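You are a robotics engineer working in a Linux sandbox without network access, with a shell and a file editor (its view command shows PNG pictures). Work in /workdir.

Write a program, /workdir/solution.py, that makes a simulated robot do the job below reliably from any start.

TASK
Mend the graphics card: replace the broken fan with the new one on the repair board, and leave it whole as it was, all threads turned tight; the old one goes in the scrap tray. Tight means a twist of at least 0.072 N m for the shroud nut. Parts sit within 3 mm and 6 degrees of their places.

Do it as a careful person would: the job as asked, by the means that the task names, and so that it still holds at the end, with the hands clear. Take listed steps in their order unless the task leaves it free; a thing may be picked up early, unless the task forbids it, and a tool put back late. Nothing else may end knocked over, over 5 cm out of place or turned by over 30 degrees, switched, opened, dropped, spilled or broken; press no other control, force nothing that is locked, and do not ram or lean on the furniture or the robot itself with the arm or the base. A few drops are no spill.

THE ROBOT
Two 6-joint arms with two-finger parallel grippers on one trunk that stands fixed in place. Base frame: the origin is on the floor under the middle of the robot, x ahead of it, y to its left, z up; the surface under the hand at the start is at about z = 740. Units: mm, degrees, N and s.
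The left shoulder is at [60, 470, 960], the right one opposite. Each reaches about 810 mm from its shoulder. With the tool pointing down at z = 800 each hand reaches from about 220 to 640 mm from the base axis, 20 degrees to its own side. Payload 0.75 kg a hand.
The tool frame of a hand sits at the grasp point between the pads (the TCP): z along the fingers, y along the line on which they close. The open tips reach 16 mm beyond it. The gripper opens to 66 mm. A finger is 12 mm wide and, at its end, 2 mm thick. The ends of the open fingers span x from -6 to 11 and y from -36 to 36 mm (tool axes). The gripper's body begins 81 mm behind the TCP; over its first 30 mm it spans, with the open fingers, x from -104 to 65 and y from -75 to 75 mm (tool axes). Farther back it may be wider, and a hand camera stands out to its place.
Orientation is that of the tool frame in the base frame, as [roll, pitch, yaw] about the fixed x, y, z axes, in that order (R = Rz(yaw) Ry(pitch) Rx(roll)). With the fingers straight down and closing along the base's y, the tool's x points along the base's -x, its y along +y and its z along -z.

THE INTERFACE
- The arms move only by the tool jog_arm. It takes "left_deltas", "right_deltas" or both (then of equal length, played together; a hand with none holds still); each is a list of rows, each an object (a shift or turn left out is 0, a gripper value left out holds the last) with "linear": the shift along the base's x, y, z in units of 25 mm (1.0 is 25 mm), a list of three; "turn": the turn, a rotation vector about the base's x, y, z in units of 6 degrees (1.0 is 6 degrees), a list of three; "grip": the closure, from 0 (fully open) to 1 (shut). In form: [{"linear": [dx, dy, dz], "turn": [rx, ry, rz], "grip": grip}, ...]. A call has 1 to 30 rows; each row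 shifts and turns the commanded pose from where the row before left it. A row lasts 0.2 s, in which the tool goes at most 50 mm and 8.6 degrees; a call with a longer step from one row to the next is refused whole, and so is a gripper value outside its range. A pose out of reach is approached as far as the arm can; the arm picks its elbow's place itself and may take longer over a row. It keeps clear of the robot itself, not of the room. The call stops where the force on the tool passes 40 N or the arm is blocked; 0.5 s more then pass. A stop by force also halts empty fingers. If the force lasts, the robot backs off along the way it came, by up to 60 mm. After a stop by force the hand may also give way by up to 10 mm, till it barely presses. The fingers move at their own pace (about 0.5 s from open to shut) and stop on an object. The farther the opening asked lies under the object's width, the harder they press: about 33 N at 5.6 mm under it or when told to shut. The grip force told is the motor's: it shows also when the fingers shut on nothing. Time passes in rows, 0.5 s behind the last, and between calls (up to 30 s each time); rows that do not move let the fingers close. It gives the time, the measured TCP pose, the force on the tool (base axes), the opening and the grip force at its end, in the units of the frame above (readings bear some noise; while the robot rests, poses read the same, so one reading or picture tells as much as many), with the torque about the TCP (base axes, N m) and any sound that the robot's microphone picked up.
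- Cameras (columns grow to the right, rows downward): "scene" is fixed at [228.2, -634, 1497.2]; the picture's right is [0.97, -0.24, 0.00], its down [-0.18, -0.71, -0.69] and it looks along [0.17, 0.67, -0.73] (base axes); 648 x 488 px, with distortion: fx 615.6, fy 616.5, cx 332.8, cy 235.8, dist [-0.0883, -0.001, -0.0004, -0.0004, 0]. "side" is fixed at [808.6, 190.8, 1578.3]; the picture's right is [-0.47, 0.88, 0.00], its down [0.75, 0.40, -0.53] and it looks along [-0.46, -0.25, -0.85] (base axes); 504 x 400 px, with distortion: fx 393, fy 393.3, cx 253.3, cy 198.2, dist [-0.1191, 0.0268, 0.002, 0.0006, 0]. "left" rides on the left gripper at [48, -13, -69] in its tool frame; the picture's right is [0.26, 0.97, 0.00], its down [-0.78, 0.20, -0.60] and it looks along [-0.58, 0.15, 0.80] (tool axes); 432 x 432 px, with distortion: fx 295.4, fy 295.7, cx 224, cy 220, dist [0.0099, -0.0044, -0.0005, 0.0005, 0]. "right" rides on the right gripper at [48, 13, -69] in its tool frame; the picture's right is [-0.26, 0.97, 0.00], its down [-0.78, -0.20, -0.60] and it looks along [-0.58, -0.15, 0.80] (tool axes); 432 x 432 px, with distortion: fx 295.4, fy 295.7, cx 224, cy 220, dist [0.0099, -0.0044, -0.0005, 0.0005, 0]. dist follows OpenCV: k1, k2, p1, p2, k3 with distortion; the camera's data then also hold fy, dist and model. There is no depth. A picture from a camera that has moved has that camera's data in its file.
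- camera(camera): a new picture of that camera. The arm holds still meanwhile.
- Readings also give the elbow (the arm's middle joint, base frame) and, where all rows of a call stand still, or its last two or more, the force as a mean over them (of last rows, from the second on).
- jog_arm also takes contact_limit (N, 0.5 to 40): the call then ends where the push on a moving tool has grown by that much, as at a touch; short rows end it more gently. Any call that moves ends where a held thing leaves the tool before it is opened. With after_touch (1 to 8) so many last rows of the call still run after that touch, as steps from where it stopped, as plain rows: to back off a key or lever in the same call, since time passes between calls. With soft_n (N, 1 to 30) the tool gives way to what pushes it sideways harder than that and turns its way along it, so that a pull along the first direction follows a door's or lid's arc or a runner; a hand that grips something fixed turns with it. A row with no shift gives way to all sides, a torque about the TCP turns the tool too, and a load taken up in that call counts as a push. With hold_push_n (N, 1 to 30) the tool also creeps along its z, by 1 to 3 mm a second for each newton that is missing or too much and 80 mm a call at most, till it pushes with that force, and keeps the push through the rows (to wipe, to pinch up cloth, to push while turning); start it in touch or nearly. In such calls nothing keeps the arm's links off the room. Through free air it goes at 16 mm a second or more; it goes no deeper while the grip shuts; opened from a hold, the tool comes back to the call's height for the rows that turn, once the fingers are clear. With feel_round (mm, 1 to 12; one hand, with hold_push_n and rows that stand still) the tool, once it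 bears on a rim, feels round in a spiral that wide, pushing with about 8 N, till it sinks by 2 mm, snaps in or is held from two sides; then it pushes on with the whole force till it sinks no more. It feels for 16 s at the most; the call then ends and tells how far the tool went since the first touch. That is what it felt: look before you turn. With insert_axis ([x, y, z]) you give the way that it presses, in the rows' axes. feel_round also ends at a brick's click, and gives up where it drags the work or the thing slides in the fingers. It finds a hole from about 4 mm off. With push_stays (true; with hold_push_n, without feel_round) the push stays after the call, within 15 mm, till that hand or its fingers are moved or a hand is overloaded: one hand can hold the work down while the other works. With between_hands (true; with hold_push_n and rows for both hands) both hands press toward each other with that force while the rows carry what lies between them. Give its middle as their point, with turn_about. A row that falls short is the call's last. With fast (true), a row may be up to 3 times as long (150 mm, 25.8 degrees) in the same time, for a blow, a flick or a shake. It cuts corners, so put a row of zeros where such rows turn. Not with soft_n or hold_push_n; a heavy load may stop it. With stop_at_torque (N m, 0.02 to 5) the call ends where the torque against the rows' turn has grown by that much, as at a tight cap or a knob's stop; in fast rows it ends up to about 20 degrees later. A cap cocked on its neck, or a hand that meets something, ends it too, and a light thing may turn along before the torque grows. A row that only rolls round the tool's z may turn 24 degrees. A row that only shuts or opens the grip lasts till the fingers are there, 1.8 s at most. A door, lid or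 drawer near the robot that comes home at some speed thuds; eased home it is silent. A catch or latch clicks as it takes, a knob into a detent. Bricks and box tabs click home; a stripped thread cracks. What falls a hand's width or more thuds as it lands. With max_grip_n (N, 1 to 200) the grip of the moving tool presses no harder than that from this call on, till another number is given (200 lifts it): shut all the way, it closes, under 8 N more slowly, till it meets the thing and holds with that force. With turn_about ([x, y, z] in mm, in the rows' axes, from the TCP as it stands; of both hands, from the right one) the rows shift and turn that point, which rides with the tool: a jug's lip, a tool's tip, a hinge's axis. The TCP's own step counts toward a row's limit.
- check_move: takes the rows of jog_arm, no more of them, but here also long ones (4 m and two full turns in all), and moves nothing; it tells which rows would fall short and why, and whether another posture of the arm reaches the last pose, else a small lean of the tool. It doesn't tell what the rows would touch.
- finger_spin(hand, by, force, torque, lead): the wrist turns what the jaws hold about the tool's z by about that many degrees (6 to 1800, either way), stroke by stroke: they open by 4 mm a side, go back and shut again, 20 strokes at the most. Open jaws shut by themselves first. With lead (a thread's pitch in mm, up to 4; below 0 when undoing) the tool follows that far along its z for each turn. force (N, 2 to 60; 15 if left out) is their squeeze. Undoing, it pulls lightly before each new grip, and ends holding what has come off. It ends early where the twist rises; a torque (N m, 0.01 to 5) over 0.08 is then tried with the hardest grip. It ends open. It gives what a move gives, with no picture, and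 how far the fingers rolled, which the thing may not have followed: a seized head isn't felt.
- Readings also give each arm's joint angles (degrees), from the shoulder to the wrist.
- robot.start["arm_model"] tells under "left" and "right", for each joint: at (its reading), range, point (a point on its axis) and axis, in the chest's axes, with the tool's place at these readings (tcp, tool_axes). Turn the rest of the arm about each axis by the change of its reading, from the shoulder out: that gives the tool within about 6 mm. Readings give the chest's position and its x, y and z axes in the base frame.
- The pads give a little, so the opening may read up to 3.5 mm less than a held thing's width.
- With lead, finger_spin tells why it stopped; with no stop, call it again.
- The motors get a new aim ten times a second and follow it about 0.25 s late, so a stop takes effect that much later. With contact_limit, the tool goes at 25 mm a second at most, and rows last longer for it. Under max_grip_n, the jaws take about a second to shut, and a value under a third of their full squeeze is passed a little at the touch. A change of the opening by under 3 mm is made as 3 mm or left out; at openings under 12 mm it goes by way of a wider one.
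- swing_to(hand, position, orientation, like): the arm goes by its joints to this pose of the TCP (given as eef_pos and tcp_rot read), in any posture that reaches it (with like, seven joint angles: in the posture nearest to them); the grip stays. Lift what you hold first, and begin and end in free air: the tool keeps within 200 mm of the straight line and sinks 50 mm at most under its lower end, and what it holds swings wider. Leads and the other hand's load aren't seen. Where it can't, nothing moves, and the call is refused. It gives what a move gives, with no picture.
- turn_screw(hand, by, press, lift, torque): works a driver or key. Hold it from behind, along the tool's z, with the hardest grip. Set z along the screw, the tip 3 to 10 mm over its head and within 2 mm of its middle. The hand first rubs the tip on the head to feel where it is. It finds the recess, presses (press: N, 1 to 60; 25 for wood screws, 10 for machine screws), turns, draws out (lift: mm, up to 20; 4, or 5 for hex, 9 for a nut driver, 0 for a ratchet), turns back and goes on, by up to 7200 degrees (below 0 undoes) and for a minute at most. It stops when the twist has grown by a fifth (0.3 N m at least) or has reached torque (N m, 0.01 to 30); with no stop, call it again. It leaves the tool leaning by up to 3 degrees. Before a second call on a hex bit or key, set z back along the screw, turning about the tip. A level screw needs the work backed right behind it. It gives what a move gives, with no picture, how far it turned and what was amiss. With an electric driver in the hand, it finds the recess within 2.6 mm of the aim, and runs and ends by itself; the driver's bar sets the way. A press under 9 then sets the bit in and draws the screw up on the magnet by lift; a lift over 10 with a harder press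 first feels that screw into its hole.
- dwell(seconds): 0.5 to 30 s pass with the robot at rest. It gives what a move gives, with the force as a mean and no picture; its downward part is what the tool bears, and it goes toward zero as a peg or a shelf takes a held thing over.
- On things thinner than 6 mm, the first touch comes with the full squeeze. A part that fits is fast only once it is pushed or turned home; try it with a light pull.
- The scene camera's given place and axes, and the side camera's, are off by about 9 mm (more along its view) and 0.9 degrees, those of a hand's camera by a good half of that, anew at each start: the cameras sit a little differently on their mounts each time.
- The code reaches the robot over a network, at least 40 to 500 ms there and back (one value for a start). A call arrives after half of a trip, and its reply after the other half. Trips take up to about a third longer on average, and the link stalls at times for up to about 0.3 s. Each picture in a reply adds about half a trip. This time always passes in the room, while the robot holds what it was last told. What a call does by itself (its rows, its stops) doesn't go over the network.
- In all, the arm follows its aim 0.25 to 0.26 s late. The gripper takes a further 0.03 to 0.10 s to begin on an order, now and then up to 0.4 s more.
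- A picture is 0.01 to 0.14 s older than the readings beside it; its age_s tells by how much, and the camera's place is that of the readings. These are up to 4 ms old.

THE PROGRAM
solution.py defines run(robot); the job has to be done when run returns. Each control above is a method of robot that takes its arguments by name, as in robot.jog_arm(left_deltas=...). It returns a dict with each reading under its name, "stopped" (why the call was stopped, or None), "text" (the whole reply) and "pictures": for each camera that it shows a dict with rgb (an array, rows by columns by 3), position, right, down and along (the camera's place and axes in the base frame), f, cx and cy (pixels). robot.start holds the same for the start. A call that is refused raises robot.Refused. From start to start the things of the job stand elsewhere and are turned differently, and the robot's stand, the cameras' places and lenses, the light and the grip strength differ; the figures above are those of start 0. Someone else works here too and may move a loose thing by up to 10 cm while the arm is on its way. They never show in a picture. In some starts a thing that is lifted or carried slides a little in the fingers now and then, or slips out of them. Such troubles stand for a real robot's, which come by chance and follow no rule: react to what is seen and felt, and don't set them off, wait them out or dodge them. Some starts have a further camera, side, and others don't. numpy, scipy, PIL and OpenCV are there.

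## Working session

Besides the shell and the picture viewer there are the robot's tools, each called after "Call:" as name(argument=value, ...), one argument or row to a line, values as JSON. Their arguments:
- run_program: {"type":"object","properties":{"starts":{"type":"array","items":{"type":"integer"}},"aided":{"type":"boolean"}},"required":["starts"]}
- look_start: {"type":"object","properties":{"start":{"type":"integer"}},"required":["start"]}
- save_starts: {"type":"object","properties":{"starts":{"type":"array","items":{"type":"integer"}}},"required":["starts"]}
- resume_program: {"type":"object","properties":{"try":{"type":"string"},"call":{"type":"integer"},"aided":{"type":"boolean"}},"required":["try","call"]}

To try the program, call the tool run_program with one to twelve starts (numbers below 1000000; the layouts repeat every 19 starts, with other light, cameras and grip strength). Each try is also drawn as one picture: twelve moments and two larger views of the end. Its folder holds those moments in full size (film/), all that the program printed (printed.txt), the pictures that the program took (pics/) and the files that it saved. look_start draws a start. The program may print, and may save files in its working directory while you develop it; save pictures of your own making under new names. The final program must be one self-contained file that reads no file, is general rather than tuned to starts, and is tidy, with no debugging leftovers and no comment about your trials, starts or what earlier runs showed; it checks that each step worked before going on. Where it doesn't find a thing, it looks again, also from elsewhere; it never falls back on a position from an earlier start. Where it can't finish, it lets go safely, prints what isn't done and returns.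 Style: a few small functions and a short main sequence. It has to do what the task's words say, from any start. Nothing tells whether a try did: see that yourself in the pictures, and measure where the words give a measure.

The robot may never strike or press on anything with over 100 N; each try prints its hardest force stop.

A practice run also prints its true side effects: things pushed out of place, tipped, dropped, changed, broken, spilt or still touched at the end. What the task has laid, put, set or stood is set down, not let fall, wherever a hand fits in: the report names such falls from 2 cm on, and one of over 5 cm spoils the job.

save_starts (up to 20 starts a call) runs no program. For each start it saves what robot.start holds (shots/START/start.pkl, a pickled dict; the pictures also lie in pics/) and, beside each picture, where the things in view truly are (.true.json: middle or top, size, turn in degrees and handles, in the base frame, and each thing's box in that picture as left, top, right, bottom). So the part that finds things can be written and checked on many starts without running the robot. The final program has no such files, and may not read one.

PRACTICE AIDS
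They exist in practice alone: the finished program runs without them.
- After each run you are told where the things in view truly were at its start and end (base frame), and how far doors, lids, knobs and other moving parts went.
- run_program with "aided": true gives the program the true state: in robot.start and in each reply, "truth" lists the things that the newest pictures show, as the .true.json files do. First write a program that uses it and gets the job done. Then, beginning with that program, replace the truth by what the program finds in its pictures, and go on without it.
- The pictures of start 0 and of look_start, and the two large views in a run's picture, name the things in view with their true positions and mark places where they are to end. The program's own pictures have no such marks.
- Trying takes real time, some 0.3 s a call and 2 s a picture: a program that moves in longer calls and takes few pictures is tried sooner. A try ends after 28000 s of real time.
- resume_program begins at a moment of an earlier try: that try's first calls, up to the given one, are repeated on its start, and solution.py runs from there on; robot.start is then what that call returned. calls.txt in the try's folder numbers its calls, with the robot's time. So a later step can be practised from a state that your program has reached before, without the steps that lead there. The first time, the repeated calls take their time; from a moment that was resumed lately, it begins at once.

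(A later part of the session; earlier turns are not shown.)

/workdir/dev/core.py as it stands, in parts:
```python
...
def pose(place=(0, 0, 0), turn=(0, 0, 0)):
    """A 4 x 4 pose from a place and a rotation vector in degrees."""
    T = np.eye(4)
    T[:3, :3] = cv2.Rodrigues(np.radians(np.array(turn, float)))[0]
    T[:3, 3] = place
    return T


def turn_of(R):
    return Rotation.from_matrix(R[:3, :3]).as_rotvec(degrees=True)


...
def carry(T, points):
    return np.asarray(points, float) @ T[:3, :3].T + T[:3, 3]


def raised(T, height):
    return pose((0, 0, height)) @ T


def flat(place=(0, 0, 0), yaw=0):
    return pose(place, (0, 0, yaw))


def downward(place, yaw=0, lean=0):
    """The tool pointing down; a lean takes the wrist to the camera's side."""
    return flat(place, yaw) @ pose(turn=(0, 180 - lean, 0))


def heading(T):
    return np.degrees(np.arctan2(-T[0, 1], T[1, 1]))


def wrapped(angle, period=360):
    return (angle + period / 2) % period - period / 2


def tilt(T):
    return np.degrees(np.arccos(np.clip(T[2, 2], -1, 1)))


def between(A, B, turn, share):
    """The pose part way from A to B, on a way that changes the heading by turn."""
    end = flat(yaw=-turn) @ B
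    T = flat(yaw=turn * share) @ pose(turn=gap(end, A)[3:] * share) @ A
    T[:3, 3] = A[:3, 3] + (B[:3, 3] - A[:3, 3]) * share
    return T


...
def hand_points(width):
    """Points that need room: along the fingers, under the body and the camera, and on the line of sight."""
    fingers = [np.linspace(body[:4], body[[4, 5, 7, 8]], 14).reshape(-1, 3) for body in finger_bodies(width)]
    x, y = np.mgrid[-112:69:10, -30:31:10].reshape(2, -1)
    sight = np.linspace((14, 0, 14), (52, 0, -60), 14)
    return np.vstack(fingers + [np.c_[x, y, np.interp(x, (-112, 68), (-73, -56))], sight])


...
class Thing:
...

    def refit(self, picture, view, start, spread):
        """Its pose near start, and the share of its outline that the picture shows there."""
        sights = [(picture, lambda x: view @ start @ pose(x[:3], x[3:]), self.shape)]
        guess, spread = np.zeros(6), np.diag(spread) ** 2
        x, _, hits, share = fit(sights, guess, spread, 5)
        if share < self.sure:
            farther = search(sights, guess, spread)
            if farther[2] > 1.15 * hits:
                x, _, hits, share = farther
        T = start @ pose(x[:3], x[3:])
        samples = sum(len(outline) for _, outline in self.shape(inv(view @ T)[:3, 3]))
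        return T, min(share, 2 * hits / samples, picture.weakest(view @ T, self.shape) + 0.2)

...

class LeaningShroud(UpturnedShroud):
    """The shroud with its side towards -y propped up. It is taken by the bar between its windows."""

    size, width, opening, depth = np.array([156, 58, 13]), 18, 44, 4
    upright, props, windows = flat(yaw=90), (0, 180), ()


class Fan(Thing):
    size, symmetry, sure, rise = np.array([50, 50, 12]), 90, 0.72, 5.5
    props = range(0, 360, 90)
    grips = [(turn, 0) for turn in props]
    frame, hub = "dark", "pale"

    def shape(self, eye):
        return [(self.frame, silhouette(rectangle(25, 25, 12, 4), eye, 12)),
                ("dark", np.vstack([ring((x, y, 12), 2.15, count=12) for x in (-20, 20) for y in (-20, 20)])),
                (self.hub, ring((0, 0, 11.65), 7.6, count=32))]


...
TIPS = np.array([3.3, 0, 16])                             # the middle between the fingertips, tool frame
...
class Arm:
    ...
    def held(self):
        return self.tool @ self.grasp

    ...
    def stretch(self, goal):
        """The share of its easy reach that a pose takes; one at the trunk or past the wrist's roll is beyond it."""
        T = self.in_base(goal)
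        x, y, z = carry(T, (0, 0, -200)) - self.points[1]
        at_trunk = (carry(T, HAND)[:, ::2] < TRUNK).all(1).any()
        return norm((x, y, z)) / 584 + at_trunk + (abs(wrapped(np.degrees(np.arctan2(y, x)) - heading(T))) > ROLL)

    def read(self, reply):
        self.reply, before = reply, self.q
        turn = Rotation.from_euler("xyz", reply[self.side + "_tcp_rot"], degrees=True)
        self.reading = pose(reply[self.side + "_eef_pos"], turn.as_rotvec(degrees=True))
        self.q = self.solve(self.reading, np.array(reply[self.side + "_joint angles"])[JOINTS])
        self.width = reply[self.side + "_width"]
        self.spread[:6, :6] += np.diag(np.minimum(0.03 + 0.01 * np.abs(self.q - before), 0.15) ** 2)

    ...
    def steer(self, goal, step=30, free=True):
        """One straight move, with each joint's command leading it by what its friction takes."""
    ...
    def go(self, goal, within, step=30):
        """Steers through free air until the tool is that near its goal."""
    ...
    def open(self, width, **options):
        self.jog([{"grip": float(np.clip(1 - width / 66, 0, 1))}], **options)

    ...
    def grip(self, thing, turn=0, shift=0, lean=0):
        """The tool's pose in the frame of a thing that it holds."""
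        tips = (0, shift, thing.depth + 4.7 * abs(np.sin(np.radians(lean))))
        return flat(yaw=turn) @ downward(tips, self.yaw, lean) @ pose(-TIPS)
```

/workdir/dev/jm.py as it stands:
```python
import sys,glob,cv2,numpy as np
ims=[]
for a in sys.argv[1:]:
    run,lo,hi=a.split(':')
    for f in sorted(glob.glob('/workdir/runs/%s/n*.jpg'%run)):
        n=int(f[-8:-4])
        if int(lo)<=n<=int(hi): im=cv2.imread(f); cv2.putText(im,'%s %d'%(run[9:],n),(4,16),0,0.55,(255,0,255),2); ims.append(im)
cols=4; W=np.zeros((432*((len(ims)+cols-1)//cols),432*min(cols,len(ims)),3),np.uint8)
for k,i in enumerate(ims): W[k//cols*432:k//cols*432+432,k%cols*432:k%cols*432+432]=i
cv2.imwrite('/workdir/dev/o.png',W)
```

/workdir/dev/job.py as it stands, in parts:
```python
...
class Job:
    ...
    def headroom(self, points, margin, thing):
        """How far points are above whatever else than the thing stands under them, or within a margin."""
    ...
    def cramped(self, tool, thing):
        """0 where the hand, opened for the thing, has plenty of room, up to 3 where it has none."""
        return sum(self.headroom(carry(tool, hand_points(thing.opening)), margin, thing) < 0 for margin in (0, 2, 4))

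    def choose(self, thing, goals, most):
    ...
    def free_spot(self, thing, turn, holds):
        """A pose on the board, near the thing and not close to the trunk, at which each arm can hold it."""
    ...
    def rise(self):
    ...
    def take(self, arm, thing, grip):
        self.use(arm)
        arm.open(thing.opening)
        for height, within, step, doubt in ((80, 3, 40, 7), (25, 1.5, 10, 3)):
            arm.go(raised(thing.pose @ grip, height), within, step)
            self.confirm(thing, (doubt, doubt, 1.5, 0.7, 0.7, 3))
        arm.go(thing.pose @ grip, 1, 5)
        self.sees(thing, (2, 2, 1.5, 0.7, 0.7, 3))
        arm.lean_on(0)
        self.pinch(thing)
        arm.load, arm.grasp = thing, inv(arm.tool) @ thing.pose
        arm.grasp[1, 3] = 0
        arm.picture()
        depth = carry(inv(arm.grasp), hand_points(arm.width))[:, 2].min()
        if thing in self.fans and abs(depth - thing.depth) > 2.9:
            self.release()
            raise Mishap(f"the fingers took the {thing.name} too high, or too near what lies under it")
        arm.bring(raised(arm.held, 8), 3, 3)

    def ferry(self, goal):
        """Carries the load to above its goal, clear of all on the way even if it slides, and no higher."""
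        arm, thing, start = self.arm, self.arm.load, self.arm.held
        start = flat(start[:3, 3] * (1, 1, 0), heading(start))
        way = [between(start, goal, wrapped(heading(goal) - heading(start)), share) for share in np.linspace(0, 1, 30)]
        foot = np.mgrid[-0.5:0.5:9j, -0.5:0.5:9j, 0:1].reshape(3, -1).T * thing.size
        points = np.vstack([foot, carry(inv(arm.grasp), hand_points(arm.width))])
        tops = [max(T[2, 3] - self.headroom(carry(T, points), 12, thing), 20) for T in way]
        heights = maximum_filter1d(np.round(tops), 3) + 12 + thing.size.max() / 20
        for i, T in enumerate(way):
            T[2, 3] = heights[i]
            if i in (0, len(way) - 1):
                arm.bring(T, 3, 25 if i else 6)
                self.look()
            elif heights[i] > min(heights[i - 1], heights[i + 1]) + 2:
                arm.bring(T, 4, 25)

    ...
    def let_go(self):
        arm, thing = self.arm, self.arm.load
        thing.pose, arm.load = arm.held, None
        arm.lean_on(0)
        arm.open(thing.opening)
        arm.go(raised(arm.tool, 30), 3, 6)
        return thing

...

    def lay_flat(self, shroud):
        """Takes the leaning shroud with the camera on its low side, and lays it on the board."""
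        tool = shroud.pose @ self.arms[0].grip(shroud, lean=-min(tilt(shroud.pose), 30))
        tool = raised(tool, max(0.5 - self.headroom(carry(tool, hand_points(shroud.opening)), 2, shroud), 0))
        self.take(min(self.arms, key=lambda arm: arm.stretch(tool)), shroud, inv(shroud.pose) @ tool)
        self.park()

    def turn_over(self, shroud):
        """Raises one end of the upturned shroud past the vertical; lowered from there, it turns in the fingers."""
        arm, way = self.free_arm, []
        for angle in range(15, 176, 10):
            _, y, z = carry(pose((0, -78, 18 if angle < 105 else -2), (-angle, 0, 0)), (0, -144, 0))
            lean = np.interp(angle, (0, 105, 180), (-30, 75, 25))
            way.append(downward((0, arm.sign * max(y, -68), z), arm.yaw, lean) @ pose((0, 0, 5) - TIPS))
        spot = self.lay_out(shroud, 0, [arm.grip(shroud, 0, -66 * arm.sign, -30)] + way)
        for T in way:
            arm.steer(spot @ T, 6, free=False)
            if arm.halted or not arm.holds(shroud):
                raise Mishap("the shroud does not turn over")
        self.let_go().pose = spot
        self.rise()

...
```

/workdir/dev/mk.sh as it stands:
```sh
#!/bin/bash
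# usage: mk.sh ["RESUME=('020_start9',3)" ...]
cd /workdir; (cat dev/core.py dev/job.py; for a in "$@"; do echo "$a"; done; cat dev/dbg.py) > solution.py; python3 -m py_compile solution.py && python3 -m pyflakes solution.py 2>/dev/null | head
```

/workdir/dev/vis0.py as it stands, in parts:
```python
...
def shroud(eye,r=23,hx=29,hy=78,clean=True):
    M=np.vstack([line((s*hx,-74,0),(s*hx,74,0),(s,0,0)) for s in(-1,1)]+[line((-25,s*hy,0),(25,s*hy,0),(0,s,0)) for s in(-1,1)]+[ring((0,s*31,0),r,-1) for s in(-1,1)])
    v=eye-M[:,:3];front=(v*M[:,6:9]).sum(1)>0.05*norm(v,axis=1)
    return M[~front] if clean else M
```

View /workdir/dev/o.png

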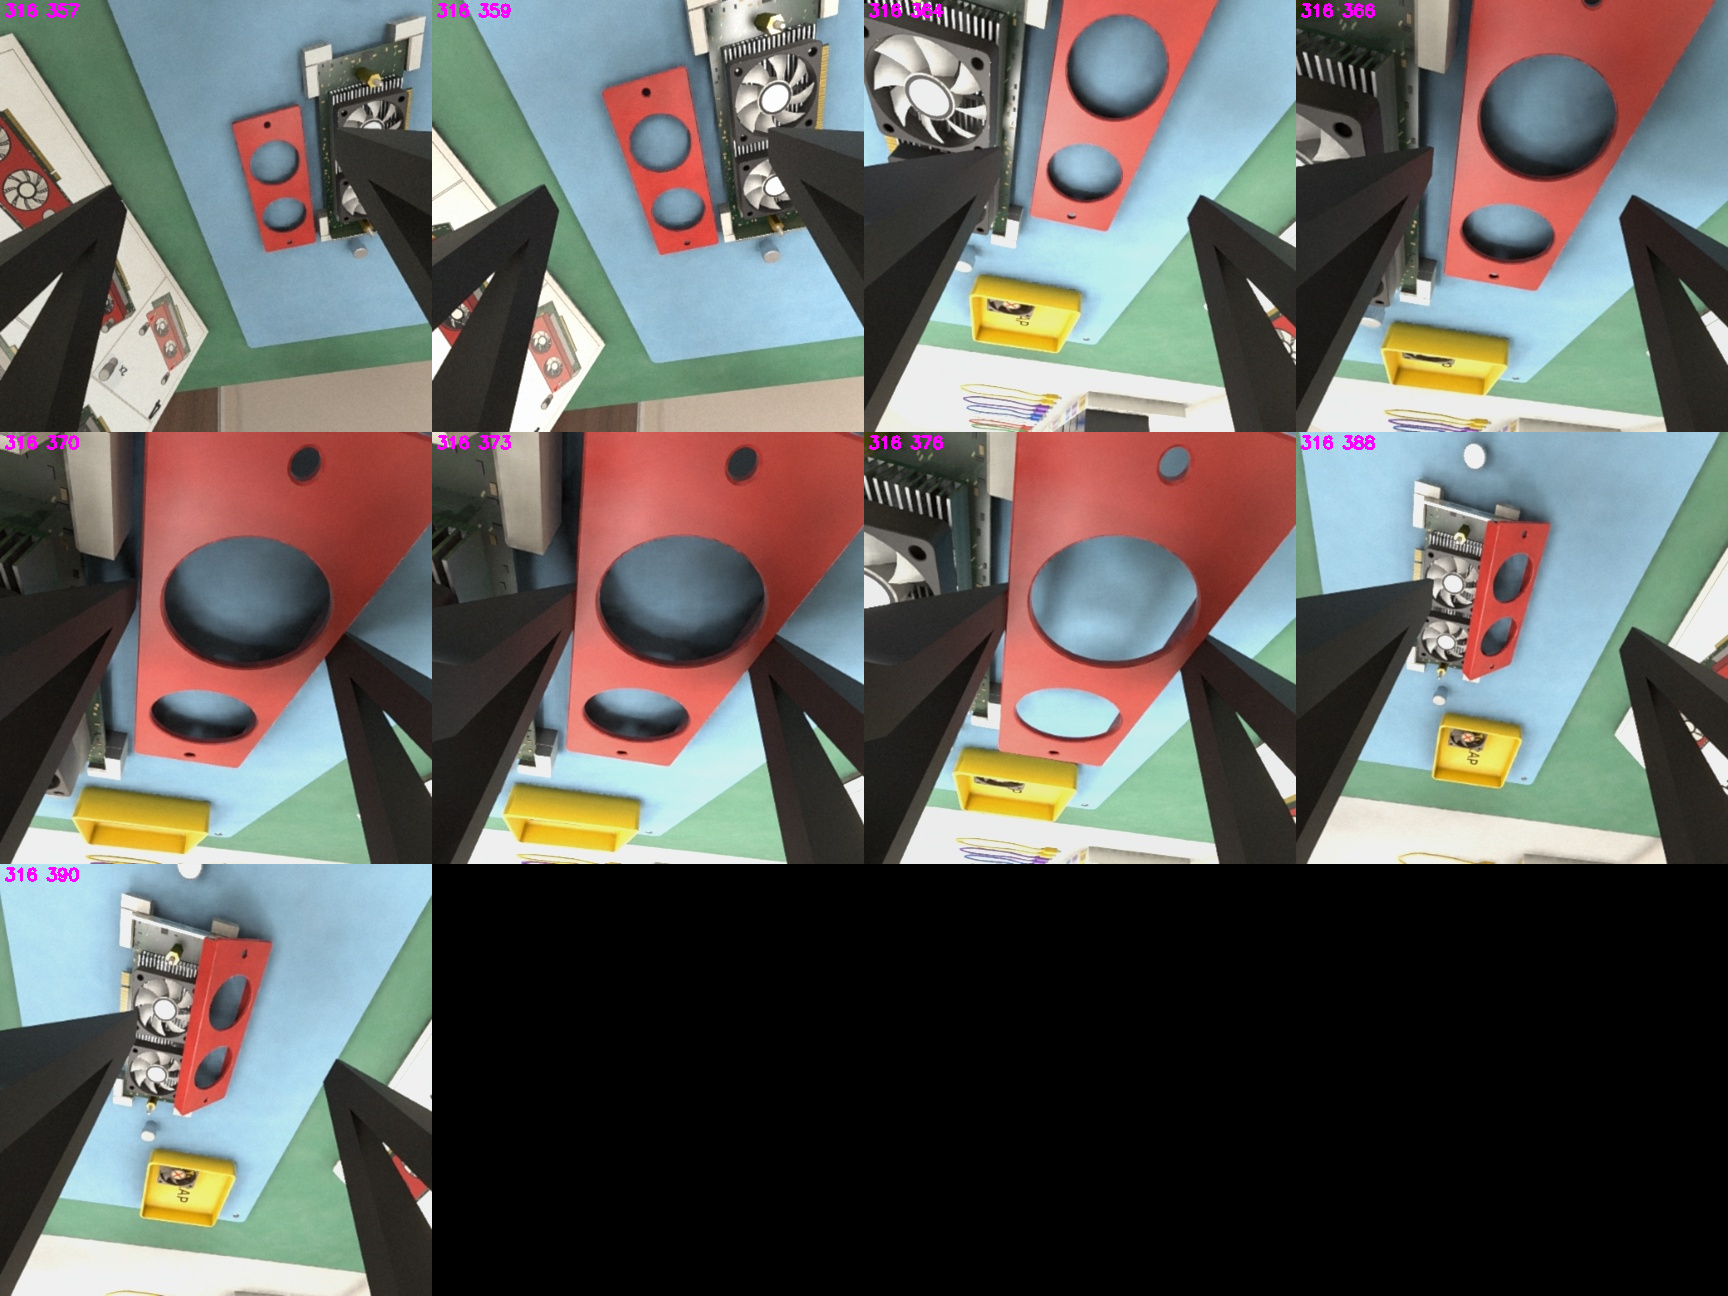

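```bash
cd /workdir && python3 - <<'E'
s=open('dev/job.py').read()
old=s[s.index("    def lay_flat(self, shroud):"):s.index("    def turn_over(self, shroud):")]
new='''    def lay_flat(self, shroud):
        """Takes the leaning shroud as squarely as an arm can; lowered onto the board, it turns in the fingers."""
        def cost(arm, lean, aside):
            beyond = max(arm.stretch(shroud.pose @ shroud.hold(lean, aside)) - 0.99, 0)
            return 1000 * beyond + abs(lean + min(tilt(shroud.pose), 30)) + 2 * abs(aside)

        arm, lean, aside = min(product(self.arms, range(-45, 0, 5), range(-25, 26, 5)), key=lambda c: cost(*c))
        tool, level = shroud.pose @ shroud.hold(lean, aside), shroud.hold(max(lean, -30), aside)
        tool = raised(tool, max(0.5 - self.headroom(carry(tool, hand_points(shroud.opening)), 2, shroud), 0))
        self.take(arm, shroud, inv(shroud.pose) @ tool)
        spot = self.free_spot(shroud, heading(arm.held), [(arm, level)])
        self.ferry(spot @ level @ arm.grasp)
        arm.steer(spot @ level, 3, free=False)
        self.let_go().pose = spot
        self.rise()

'''
s=s.replace(old,new)
old='''        arm, thing, start = self.arm, self.arm.load, self.arm.held
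        start = flat(start[:3, 3] * (1, 1, 0), heading(start))
        way = [between(start, goal, wrapped(heading(goal) - heading(start)), share) for share in np.linspace(0, 1, 30)]
'''
new='''        arm, thing, turn = self.arm, self.arm.load, wrapped(heading(goal) - heading(self.arm.held))
        start = flat(arm.held[:3, 3], -turn) @ pose(turn=turn_of(goal))
        way = [between(start, goal, turn, share) for share in np.linspace(0, 1, 30)]
'''
assert old in s
s=s.replace(old,new)
open('dev/job.py','w').write(s)
s=open('dev/core.py').read()
old=s[s.index("class LeaningShroud"):s.index("class Fan(Thing)")]
new='''class LeaningShroud(UpturnedShroud):
    """The shroud with its side towards -y propped up."""

    size, width, opening = np.array([156, 58, 13]), 18, 44
    upright, props, windows = flat(yaw=90), (0, 180), ()

    def hold(self, lean, aside):
        """The tool's pose with the fingers around the bar between the windows, and the camera on the low side."""
        return pose((0, 0, 12), (0, aside, 0)) @ downward((0, 0, 0), -90, lean) @ pose((0, 0, 7) - TIPS)


'''
s=s.replace(old,new)
open('dev/core.py','w').write(s)
E
dev/mk.sh "RESUME=('064_start316',7)" "AFTER='shroud'" "STOP=8"; sed -n 378,386p runs/064_start316/calls.txt
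```

```text
378 654.5 s jog_arm
379 655.8 s jog_arm
380 657.2 s jog_arm
381 658.6 s jog_arm
382 660.0 s jog_arm
383 661.4 s jog_arm
384 662.6 s swing_to
385 663.8 s jog_arm
386 665.1 s jog_arm
```

Call:
resume_program(
  try="064_start316",
  call=385,
  aided=true,
)

```text
start 316: the program ran to its end; ended at 822 s after 84 calls; force stops 0; side effects: none; picture: runs/065_start316/film.png
truly, at the start (base frame, mm): fan shroud middle [393.0, -28.0, 783.0], turned -90.0 degrees; fan middle [330.0, 203.0, 754.0], turned 46.0 degrees; fan middle [393.0, -59.0, 780.0], turned -90.0 degrees; shroud nut middle [393.0, 41.0, 799.0], turned -90.0 degrees; shroud nut middle [393.0, -97.0, 799.0], turned -90.0 degrees; broken fan middle [393.0, 3.0, 780.0], turned -90.0 degrees; scrap tray top [453.0, -263.0, 752.0], turned -90.0 degrees; graphics card middle [389.0, -27.0, 777.0], turned -90.0 degrees; repair board middle [413.0, -28.0, 752.0], turned -90.0 degrees; scrap tray middle [453.0, -263.0, 760.0], turned -90.0 degrees; graphics card leaflet middle [725.0, 27.0, 873.0], turned -86.0 degrees
truly, at the end (base frame, mm): fan shroud middle [393.0, -28.0, 783.0], turned -90.0 degrees; fan middle [393.0, 3.0, 780.0], turned 90.0 degrees; fan middle [393.0, -59.0, 780.0], turned -90.0 degrees; shroud nut middle [393.0, 94.0, 758.0], turned -169.0 degrees; shroud nut middle [393.0, -161.0, 758.0], turned -105.0 degrees; broken fan middle [437.0, -227.0, 758.0], turned -91.0 degrees; scrap tray top [453.0, -263.0, 752.0], turned -90.0 degrees; graphics card middle [389.0, -27.0, 777.0], turned -90.0 degrees; repair board middle [413.0, -28.0, 752.0], turned -90.0 degrees; scrap tray middle [453.0, -263.0, 760.0], turned -90.0 degrees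; graphics card leaflet middle [725.0, 27.0, 873.0], turned -86.0 degrees; yellow plug middle [563.0, -727.0, 745.0], turned -90.0 degrees
```

```bash
cd /workdir && grep -v "locate" runs/065_start316/log.txt | cut -c1-230; python3 dev/jm.py 065_start316:394:432
```

```text
STEP 7 install shroud # 343 t 666.2 cpu 1
  refit leaning shroud # 347 1.00 by [ 8.2   1.57  4.24 -8.   -0.76  0.97] at [38.68 11.8  18.58] [(438, -15, 773, -89, 44)]
  refit leaning shroud # 347 0.98 by [ -3.64  14.34 -16.91  -8.89  -1.72   0.27] at [39.06  9.65 21.92] [(438, -15, 773, -89, 44)]
  refit leaning shroud # 349 0.95 by [-0.76 -0.36  2.32  0.81 -0.29 -0.35] at [39.98 12.58 20.52] [(438, -15, 773, -89, 44)]
  refit leaning shroud # 353 0.97 by [-0.59  0.29  0.47 -0.38  0.22  0.17] at [40.5  13.18 20.68] [(438, -15, 773, -89, 44)]
  refit leaning shroud # 357 0.90 by [-0.26  0.08 -0.15 -0.44 -0.04  0.14] at [40.45 13.44 20.51] [(438, -15, 773, -89, 44)]
  refit leaning shroud # 359 0.86 by [ 0.05 -1.83 -1.77  0.17  0.69 -1.02] at [37.91 13.34 20.46] [(436, -15, 773, -90, 44)]
  held  leaning shroud # 362 0.71 by [ 0.6  -1.81  2.54  5.59  0.26 -1.75] [(435, -14, 776, -92, 35)]
  tips leaning shroud -1.9 sank [-0.4   0.41  0.92]
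  spot leaning shroud [85. 50.]
  held  leaning shroud # 365 0.33 by [0.13 1.25 1.01 0.87 0.06 0.27] [(432, -16, 818, -91, 7)]
  held  leaning shroud # 369 0.36 by [0.15 1.38 0.89 1.12 0.06 0.31] [(473, 24, 794, -92, 7)]
pressed right # 370 load [ 80.72  51.44   7.23  -6.07   7.59 -93.92] roll -106.3 w 15.2 z 770.9 F [-6.7, -10.5, 4.5] -0.15 [(475, 24, 762, -92, 6)]
  refit shroud # 378 1.00 by [-0.07  1.23 -0.64 -0.07 -0.54  0.45] at [88.01 51.24 -0.64] [(478, 25, 754, -93, 0)]
  refit leaning shroud # 378 1.00 by [ 1.24  0.08 -0.51 -0.54  0.09  0.2 ] at [88.   51.25 -0.51] [(478, 25, 754, -93, 0)]
  refit leaning shroud # 378 1.00 by [  1.2   13.57 -10.59  34.22   0.05   0.22] at [88.04 51.2  -0.46] [(478, 25, 754, -93, 0)]
  refit leaning shroud # 378 1.00 by [ -1.14  13.38 -10.59  35.4   -0.2    0.15] at [87.95 51.14 -0.35] [(478, 25, 754, -93, 0)]
  refit leaning shroud # 378 1.00 by [ 21.    27.08 -34.59  34.45   0.24   0.27] at [87.92 50.81  0.14] [(478, 25, 754, -93, 0)]
  refit upturned shroud # 378 0.92 by [-0.38  5.89  3.18  2.42  0.76  0.54] at [88.01 55.9   3.18] [(478, 25, 754, -93, 0)]
  refit shroud # 380 1.00 by [-2.34 -0.47 -0.25  0.11 -0.02  0.11] at [85.64 50.9  -0.91] [(478, 25, 754, -93, 0)]
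  choose shroud 16 ('left', 0, 10, 8, 'cramped', np.int64(0))
  choose shroud 32 ('left', 0, 10, 8, 'cramped', np.int64(0))
  refit shroud # 385 0.99 by [-0.94  1.94  0.81 -0.26  0.18  0.14] at [84.8  52.89 -0.1 ] [(478, 25, 754, -93, 0)]
  refit shroud # 391 1.00 by [-0.04  0.66 -0.16 -0.07  0.2  -0.01] at [84.8  53.55 -0.26] [(478, 25, 754, -93, 0)]
  refit shroud # 396 1.00 by [-0.35 -0.33 -0.21 -0.04  0.16  0.01] at [84.43 53.23 -0.47] [(478, 25, 754, -93, 0)]
  held  shroud # 399 1.00 by [ 0.15  0.08 -0.    0.06 -0.02 -0.  ] [(478, 25, 755, -93, 0)]
  tips shroud 1.3 sank [ 0.4  -0.1  -0.11]
  held  shroud # 402 0.97 by [-0.07  0.01 -0.01 -0.    0.14 -0.1 ] [(476, 27, 789, -93, 1)]
  held  shroud # 407 1.00 by [ 0.1  -0.07 -0.1  -0.06 -0.16  0.09] [(395, -29, 822, -90, 0)]
  held  shroud # 411 1.00 by [ 0.01 -0.01  0.02 -0.03 -0.01 -0.  ] [(393, -30, 798, -90, 0)]
pressed left # 417 load [ 0.22  0.64 27.98  0.   -0.02  0.05] roll 38.4 w 57.4 z 793.3 F [-2.3, 5.7, 11.0] -0.05 [(393, -28, 782, -90, 0)]
  held  shroud # 419 0.99 by [-0.04  0.03  0.43 -0.3  -0.14 -0.04] [(394, -28, 783, -90, 0)]
  refit shroud # 423 0.99 by [-0.03  0.03  0.05  0.02  0.11 -0.04] at [ 0.39  0.14 28.34] [(393, -28, 783, -90, 0)]
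real 140 cpu 26.2
```

View /workdir/dev/o.png

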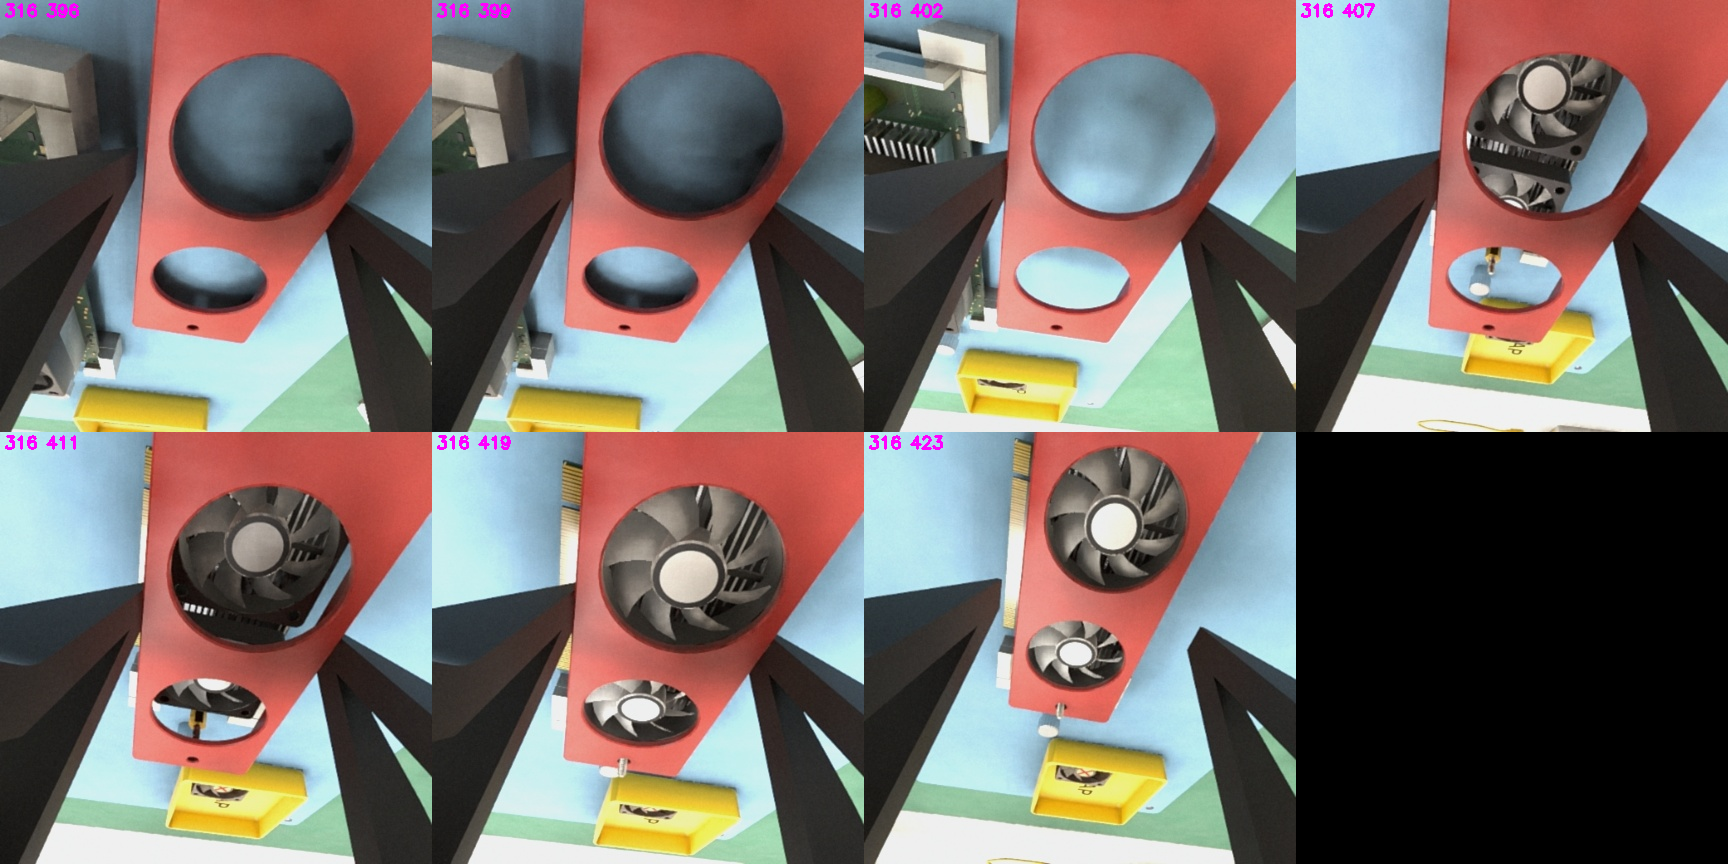

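```bash
cd /workdir && python3 dev/jm.py 065_start316:349:378
```

```text
(no output)
```

View /workdir/dev/o.png

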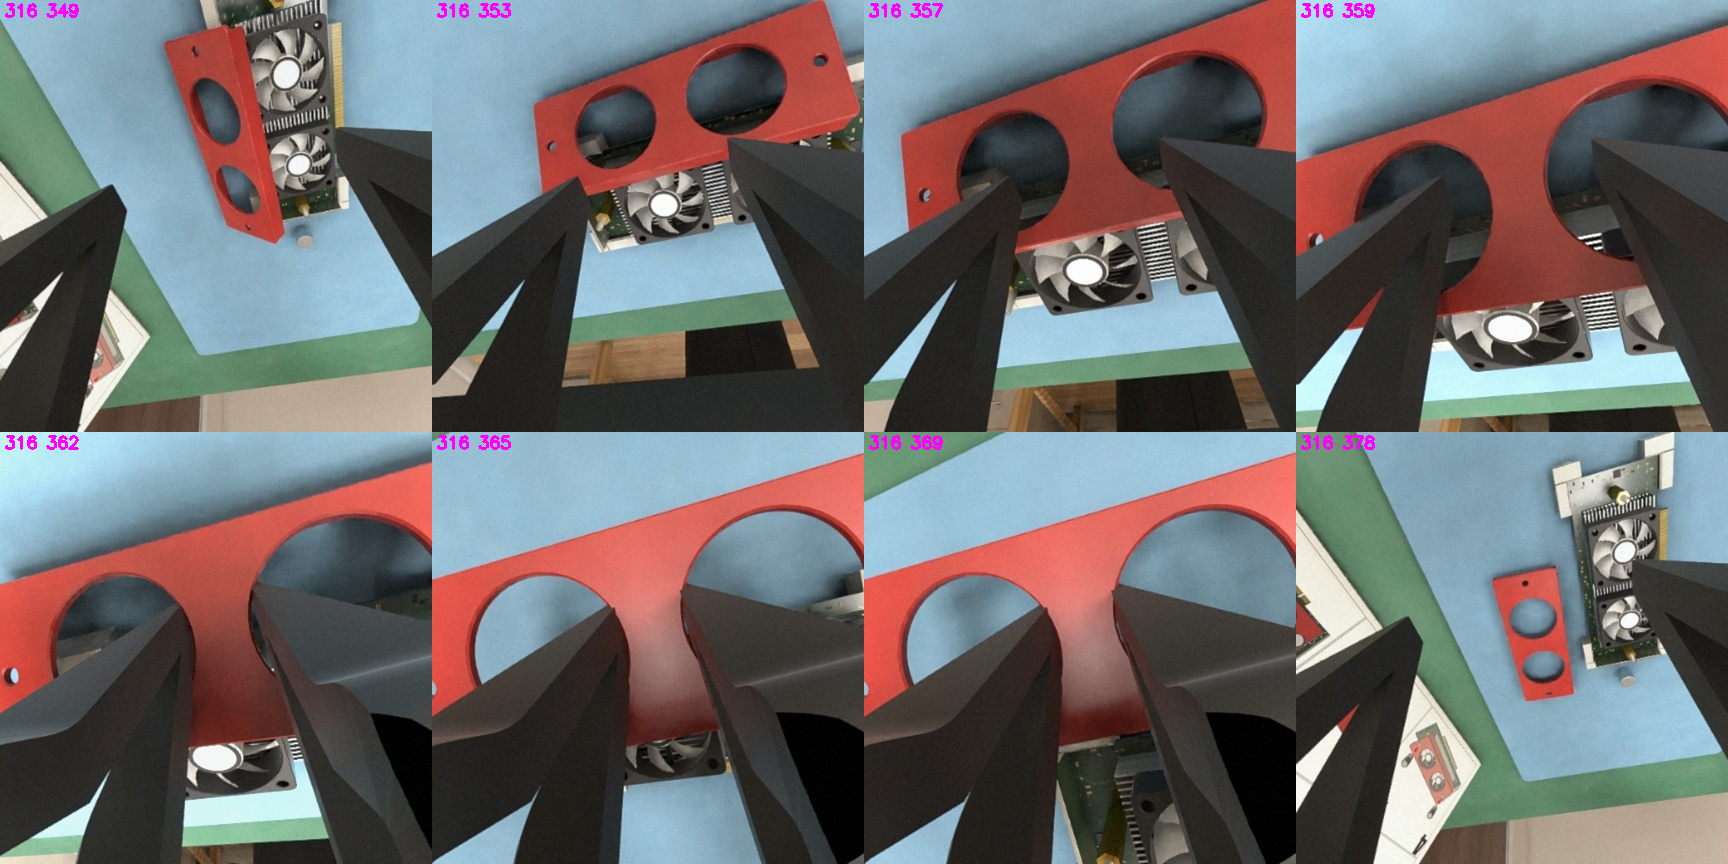

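```bash
cd /workdir && cp dev/core.py dev/core_v17.py && cp dev/job.py dev/job_v17.py && grep -n "DROPPED\|STEP" runs/064_start318/log.txt | cut -c1-200; dev/mk.sh "RESUME=('064_start318',6)" "AFTER='new fan'" "STOP=7"
```

```text
1:STEP 0 prepare # 0 t 0 cpu 0
2:STEP 1 survey # 10 t 14.4 cpu 1
19:STEP 2 take_off left nut # 48 t 73.4 cpu 11
51:STEP 3 take_off right nut # 135 t 235.5 cpu 12
83:STEP 4 take_off shroud # 235 t 422.6 cpu 14
103:STEP 5 scrap broken fan # 270 t 478.5 cpu 16
116:DROPPED broken fan at [ 12.98 -24.32  66.58] [(406, -3, 792, -89, 0)] # 295
145:STEP 6 install new fan # 343 t 617.6 cpu 48
158:DROPPED new fan at [-27.5   87.55  61.27] [(357, 120, 771, -176, 50), (394, -9, 780, -90, 0)] # 365
183:STEP 7 recover # 582 t 1298.8 cpu 414
189:STEP 8 withdraw # 585 t 1309.7 cpu 414
```

Call:
resume_program(
  try="064_start318",
  call=365,
  aided=true,
)

```text
start 318: the program ran to its end; ended at 926 s after 88 calls; force stops 0; side effects: none; picture: runs/066_start318/film.png
truly, at the start (base frame, mm): fan shroud middle [393.0, 22.0, 783.0], turned -90.0 degrees; fan middle [312.0, 219.0, 754.0], turned -142.0 degrees; fan middle [393.0, -9.0, 780.0], turned -90.0 degrees; shroud nut middle [393.0, 91.0, 799.0], turned -90.0 degrees; shroud nut middle [393.0, -47.0, 799.0], turned -90.0 degrees; broken fan middle [393.0, 53.0, 780.0], turned -90.0 degrees; scrap tray top [453.0, -213.0, 752.0], turned -90.0 degrees; graphics card middle [389.0, 23.0, 777.0], turned -90.0 degrees; repair board middle [413.0, 22.0, 752.0], turned -90.0 degrees; scrap tray middle [453.0, -213.0, 760.0], turned -90.0 degrees
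truly, at the end (base frame, mm): fan shroud middle [490.0, 82.0, 754.0], turned -90.0 degrees; fan middle [357.0, 120.0, 771.0], turned -176.0 degrees; fan middle [394.0, -9.0, 780.0], turned -90.0 degrees; shroud nut middle [395.0, 146.0, 758.0], turned -177.0 degrees; shroud nut middle [396.0, -102.0, 758.0], turned -106.0 degrees; broken fan middle [453.0, -213.0, 758.0], turned -90.0 degrees; scrap tray top [453.0, -213.0, 752.0], turned -90.0 degrees; graphics card middle [389.0, 23.0, 777.0], turned -90.0 degrees; repair board middle [413.0, 22.0, 752.0], turned -90.0 degrees; scrap tray middle [453.0, -213.0, 760.0], turned -90.0 degrees; graphics card leaflet middle [711.0, 21.0, 873.0], turned -87.0 degrees; yellow plug middle [562.0, -677.0, 745.0], turned -90.0 degrees
the new fan is not where it was # 354
the new fan is not where it was # 365
the new fan is not where it was # 376
the new fan is not where it was # 387
the new fan is not where it was # 398
the new fan is not where it was # 409
the new fan is not where it was # 420
the new fan is not where it was # 431
not done: install new fan # 431
not done: install shroud # 431
not done: install left nut # 431
not done: install right nut # 431
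not done: fasten right nut # 431
not done: fasten left nut # 431
```

```bash
cd /workdir && head -30 runs/066_start318/log.txt | cut -c1-200; python3 dev/jm.py 066_start318:344:356
```

```text
STEP 6 install new fan # 345 t 653.9 cpu 1
  refit new fan # 349 0.68 by [  0.4   -0.58  -1.07 -16.58  -0.41  -0.21] at [-35.07  93.97  15.45] [(357, 120, 771, -176, 50), (394, -9, 780, -90, 0)]
  refit new fan # 349 0.67 by [ 4.25  3.81  0.64 25.86  3.64  3.  ] at [-34.87 104.36  14.34] [(357, 120, 771, -176, 50), (394, -9, 780, -90, 0)]
  refit new fan # 351 0.93 by [-1.74 -1.28  2.72  2.11  0.98 -0.22] at [-36.95  95.14  18.13] [(357, 120, 771, -176, 50), (394, -9, 780, -90, 0)]
  choose new fan 16 ('left', 0, 0, 0, 'cramped', np.int64(0))
  choose new fan 32 ('left', 0, 0, 0, 'cramped', np.int64(0))
  locate left # 354 True 223 0.84 7 jump [ 3.69  1.26  0.94  0.2  -0.55  0.89]
  refit new fan # 354 0.31 by [-2.02 -1.6  -0.39  0.03  0.01  0.15] at [-38.86  93.67  19.1 ] [(357, 120, 771, -176, 50), (394, -9, 780, -90, 0)]
the new fan is not where it was # 354
  refit new fan # 360 0.96 by [  0.67  -1.16   3.32 -15.2   -0.12  -0.38] at [-31.98  91.02  19.39] [(357, 120, 771, -176, 50), (394, -9, 780, -90, 0)]
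  refit new fan # 360 0.96 by [  1.27  10.   -19.18 -15.74   0.05  -0.35] at [-32.06  91.33  20.55] [(357, 120, 771, -176, 50), (394, -9, 780, -90, 0)]
  refit new fan # 362 0.93 by [-0.92  0.27  1.43  0.15  0.15 -0.06] at [-33.01  92.21  20.09] [(357, 120, 771, -176, 50), (394, -9, 780, -90, 0)]
  choose new fan 16 ('left', 0, 0, 0, 'cramped', np.int64(0))
  choose new fan 32 ('left', 0, 0, 0, 'cramped', np.int64(0))
  locate left # 365 True 226 0.86 1 jump [-0.25  0.14 -0.07  0.01  0.01  0.12]
  refit new fan # 365 0.24 by [-1.89  1.75 -0.12  0.01  0.01 -1.42] at [-34.96  93.09  18.67] [(357, 120, 771, -176, 50), (394, -9, 780, -90, 0)]
the new fan is not where it was # 365
  refit new fan # 371 0.99 by [  1.4   -0.94   3.29 -15.1   -3.28   3.25] at [-32.6   91.11  19.24] [(357, 120, 771, -176, 50), (394, -9, 780, -90, 0)]
  refit new fan # 371 0.98 by [  0.81  11.08 -18.86 -15.58   0.03  -0.35] at [-32.61  91.35  20.19] [(357, 120, 771, -176, 50), (394, -9, 780, -90, 0)]
  refit new fan # 373 0.94 by [-0.62 -0.63  1.1  -0.09 -0.42 -0.02] at [-33.26  91.51  20.43] [(357, 120, 771, -176, 50), (394, -9, 780, -90, 0)]
  choose new fan 16 ('left', 0, 0, 0, 'cramped', np.int64(0))
  choose new fan 32 ('left', 0, 0, 0, 'cramped', np.int64(0))
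  locate left # 376 True 224 0.85 1 jump [-0.02  0.15  0.12  0.01 -0.07  0.06]
  refit new fan # 376 0.25 by [ 13.65 -10.23   0.16   0.02   0.    -1.7 ] at [-19.18  86.27  28.51] [(357, 120, 771, -176, 50), (394, -9, 780, -90, 0)]
the new fan is not where it was # 376
  refit new fan # 382 0.95 by [  0.59  -1.34   3.38 -15.28  -3.35   3.17] at [-32.41  90.84  19.54] [(357, 120, 771, -176, 50), (394, -9, 780, -90, 0)]
  refit new fan # 382 0.60 by [ -3.44   1.62   5.32 -11.25   2.39  -3.22] at [12.08 53.37 19.43] [(357, 120, 771, -176, 50), (394, -9, 780, -90, 0)]
  refit new fan # 382 0.97 by [  0.89   9.84 -19.29 -15.75  -0.07  -0.46] at [-32.41  91.1   20.55] [(357, 120, 771, -176, 50), (394, -9, 780, -90, 0)]
  refit new fan # 384 0.92 by [-0.77 -0.41  0.55  0.66 -0.26 -0.12] at [-33.2   91.21  21.21] [(357, 120, 771, -176, 50), (394, -9, 780, -90, 0)]
  choose new fan 16 ('left', 0, 0, 0, 'cramped', np.int64(0))
```

View /workdir/dev/o.png

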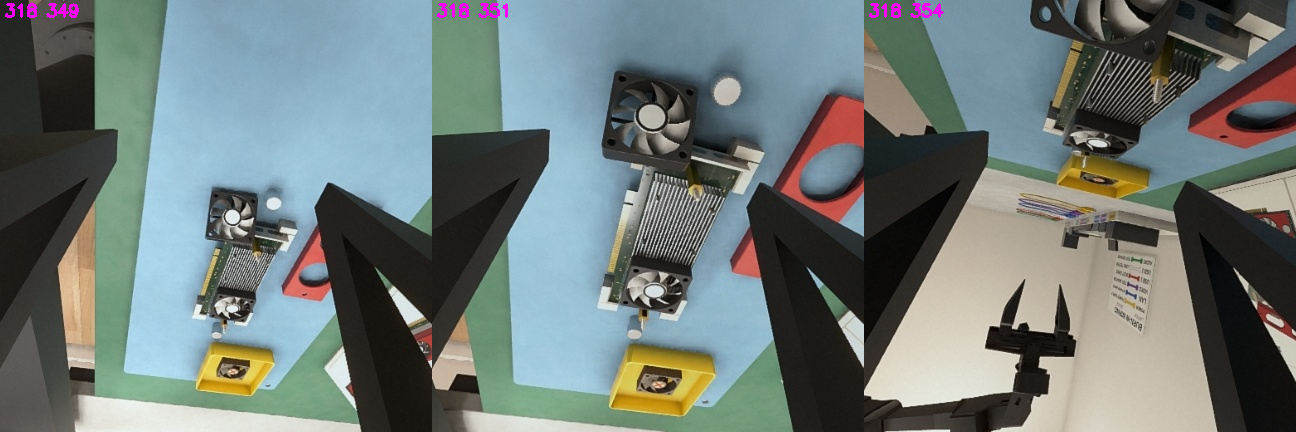

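```bash
cd /workdir && python3 - <<'E'
s=open('dev/job.py').read()
old='''        return sum(self.headroom(carry(tool, hand_points(thing.opening)), margin, thing) < 0 for margin in (0, 2, 4))
'''
new='''        hand = carry(tool, hand_points(thing.opening))
        return sum(self.headroom(hand, margin, thing) < 0 or hand[:, 2].min() < -3 for margin in (0, 2, 4))
'''
assert old in s; s=s.replace(old,new)
old='''            arm.go(raised(thing.pose @ grip, height), within, step)
'''
new='''            arm.go(thing.above(grip, height), within, step)
'''
assert old in s; s=s.replace(old,new)
open('dev/job.py','w').write(s)
s=open('dev/core.py').read()
old='''    def refit(self, picture, view, start, spread):
'''
new='''    def above(self, grip, height):
        """The tool's pose at this height on its way to a grip."""
        return self.pose @ raised(grip, height)

    def refit(self, picture, view, start, spread):
'''
assert old in s; s=s.replace(old,new)
old='''    def hold(self, lean, aside):
'''
new='''    def above(self, grip, height):
        return raised(self.pose @ grip, height)

    def hold(self, lean, aside):
'''
assert old in s; s=s.replace(old,new)
open('dev/core.py','w').write(s)
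E
dev/mk.sh "RESUME=('064_start318',6)" "AFTER='new fan'" "STOP=7"
```

```text
(no output)
```

Call:
resume_program(
  try="064_start318",
  call=365,
  aided=true,
)

```text
start 318: the program ran to its end; ended at 735 s after 43 calls; force stops 0; side effects: none; picture: runs/067_start318/film.png
truly, at the start (base frame, mm): fan shroud middle [393.0, 22.0, 783.0], turned -90.0 degrees; fan middle [312.0, 219.0, 754.0], turned -142.0 degrees; fan middle [393.0, -9.0, 780.0], turned -90.0 degrees; shroud nut middle [393.0, 91.0, 799.0], turned -90.0 degrees; shroud nut middle [393.0, -47.0, 799.0], turned -90.0 degrees; broken fan middle [393.0, 53.0, 780.0], turned -90.0 degrees; scrap tray top [453.0, -213.0, 752.0], turned -90.0 degrees; graphics card middle [389.0, 23.0, 777.0], turned -90.0 degrees; repair board middle [413.0, 22.0, 752.0], turned -90.0 degrees; scrap tray middle [453.0, -213.0, 760.0], turned -90.0 degrees
truly, at the end (base frame, mm): fan shroud middle [490.0, 82.0, 754.0], turned -90.0 degrees; fan middle [394.0, 52.0, 780.0], turned 179.0 degrees; fan middle [394.0, -9.0, 780.0], turned -90.0 degrees; shroud nut middle [395.0, 146.0, 758.0], turned -177.0 degrees; shroud nut middle [396.0, -102.0, 758.0], turned -106.0 degrees; broken fan middle [453.0, -213.0, 758.0], turned -90.0 degrees; scrap tray top [453.0, -213.0, 752.0], turned -90.0 degrees; graphics card middle [390.0, 23.0, 777.0], turned -90.0 degrees; repair board middle [413.0, 22.0, 752.0], turned -90.0 degrees; scrap tray middle [453.0, -213.0, 760.0], turned -90.0 degrees; graphics card leaflet middle [711.0, 21.0, 873.0], turned -87.0 degrees; yellow plug middle [562.0, -677.0, 745.0], turned -90.0 degrees
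```

```bash
cd /workdir && cut -c1-200 runs/067_start318/log.txt; python3 dev/jm.py 067_start318:352:375
```

```text
STEP 6 install new fan # 345 t 653.9 cpu 0
  refit new fan # 349 0.71 by [  1.11  -0.61  -2.84 -12.85   0.    -0.2 ] at [-35.28  93.99  14.02] [(357, 120, 771, -176, 50), (394, -9, 780, -90, 0)]
  refit new fan # 351 0.94 by [-1.54 -2.27  3.89 -1.02  0.52 -0.37] at [-36.93  95.22  18.31] [(357, 120, 771, -176, 50), (394, -9, 780, -90, 0)]
  choose new fan 16 ('left', 0, 0, 0, 'cramped', np.int64(0))
  choose new fan 32 ('left', 0, 0, 0, 'cramped', np.int64(0))
  locate left # 355 False 125 0.47 7 jump [0. 0. 0. 0. 0. 0.]
  refit new fan # 355 0.74 by [-4.09 -3.06 -2.56 -0.07  0.13  0.31] at [-40.73  90.99  18.92] [(357, 120, 771, -176, 50), (394, -9, 780, -90, 0)]
  locate left # 357 False 112 0.42 7 jump [0. 0. 0. 0. 0. 0.]
  refit new fan # 357 0.68 by [ 0.21 -0.59 -0.57 -0.66  0.3   0.11] at [-40.45  90.19  18.99] [(357, 120, 771, -176, 50), (394, -9, 780, -90, 0)]
  locate left # 359 False 60 0.23 7 jump [0. 0. 0. 0. 0. 0.]
  refit new fan # 359 0.72 by [ 0.16  0.07  0.35 -0.46  0.54 -0.19] at [-40.31  90.51  19.17] [(357, 120, 771, -176, 50), (394, -9, 780, -90, 0)]
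  held  new fan # 362 0.72 by [-0.1  -0.04 -0.07 -0.16  0.35 -0.09] [(357, 120, 771, -176, 50), (394, -9, 780, -90, 0)]
  tips new fan 1.6 sank [ 0.1  -0.1  -0.01]
  held  new fan # 365 0.83 by [ 0.02  0.04  0.06 -0.02 -0.05  0.1 ] [(351, 113, 817, -175, 0), (394, -9, 780, -90, 0)]
  locate left # 365 True 196 0.93 1 jump [ 0.83  0.13  0.07 -0.19 -0.21  0.14]
  held  new fan # 368 0.84 by [-0.03 -0.02 -0.04  0.01  0.14 -0.04] [(392, 51, 816, 180, 0), (394, -9, 780, -90, 0)]
  locate left # 368 True 98 0.71 1 jump [-0.49 -0.22 -0.22 -0.05 -0.03  0.01]
  held  new fan # 372 0.73 by [-0.02  0.03  0.12 -0.13  0.03  0.02] [(394, 52, 789, -180, 0), (394, -9, 780, -90, 0)]
  locate left # 372 True 172 0.83 1 jump [ 0.28  0.08 -0.49 -0.    0.02  0.04]
pressed left # 378 load [-0.1  30.93 25.01 -0.22  0.04 -0.21] roll 36.0 w 49.0 z 795.4 F [-3.8, 5.3, 13.1] -0.04 [(394, 53, 780, 180, 0), (394, -9, 780, -90, 0)]
  held  new fan # 380 0.69 by [-0.02  0.02  0.23 -0.07  0.12 -0.  ] [(394, 53, 780, 180, 0), (394, -9, 780, -90, 0)]
  locate left # 380 True 172 0.83 1 jump [0.08 0.1  0.4  0.02 0.01 0.01]
  locate left # 384 True 297 0.75 1 jump [-0.6   0.16 -0.09 -0.09 -0.05  0.08]
  refit new fan # 384 0.78 by [ 0.19 -0.11  0.37 -0.11 -0.08 -0.14] at [ 0.18 30.94 26.32] [(394, 52, 780, 179, 0), (394, -9, 780, -90, 0)]
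real 73 cpu 20.4
```

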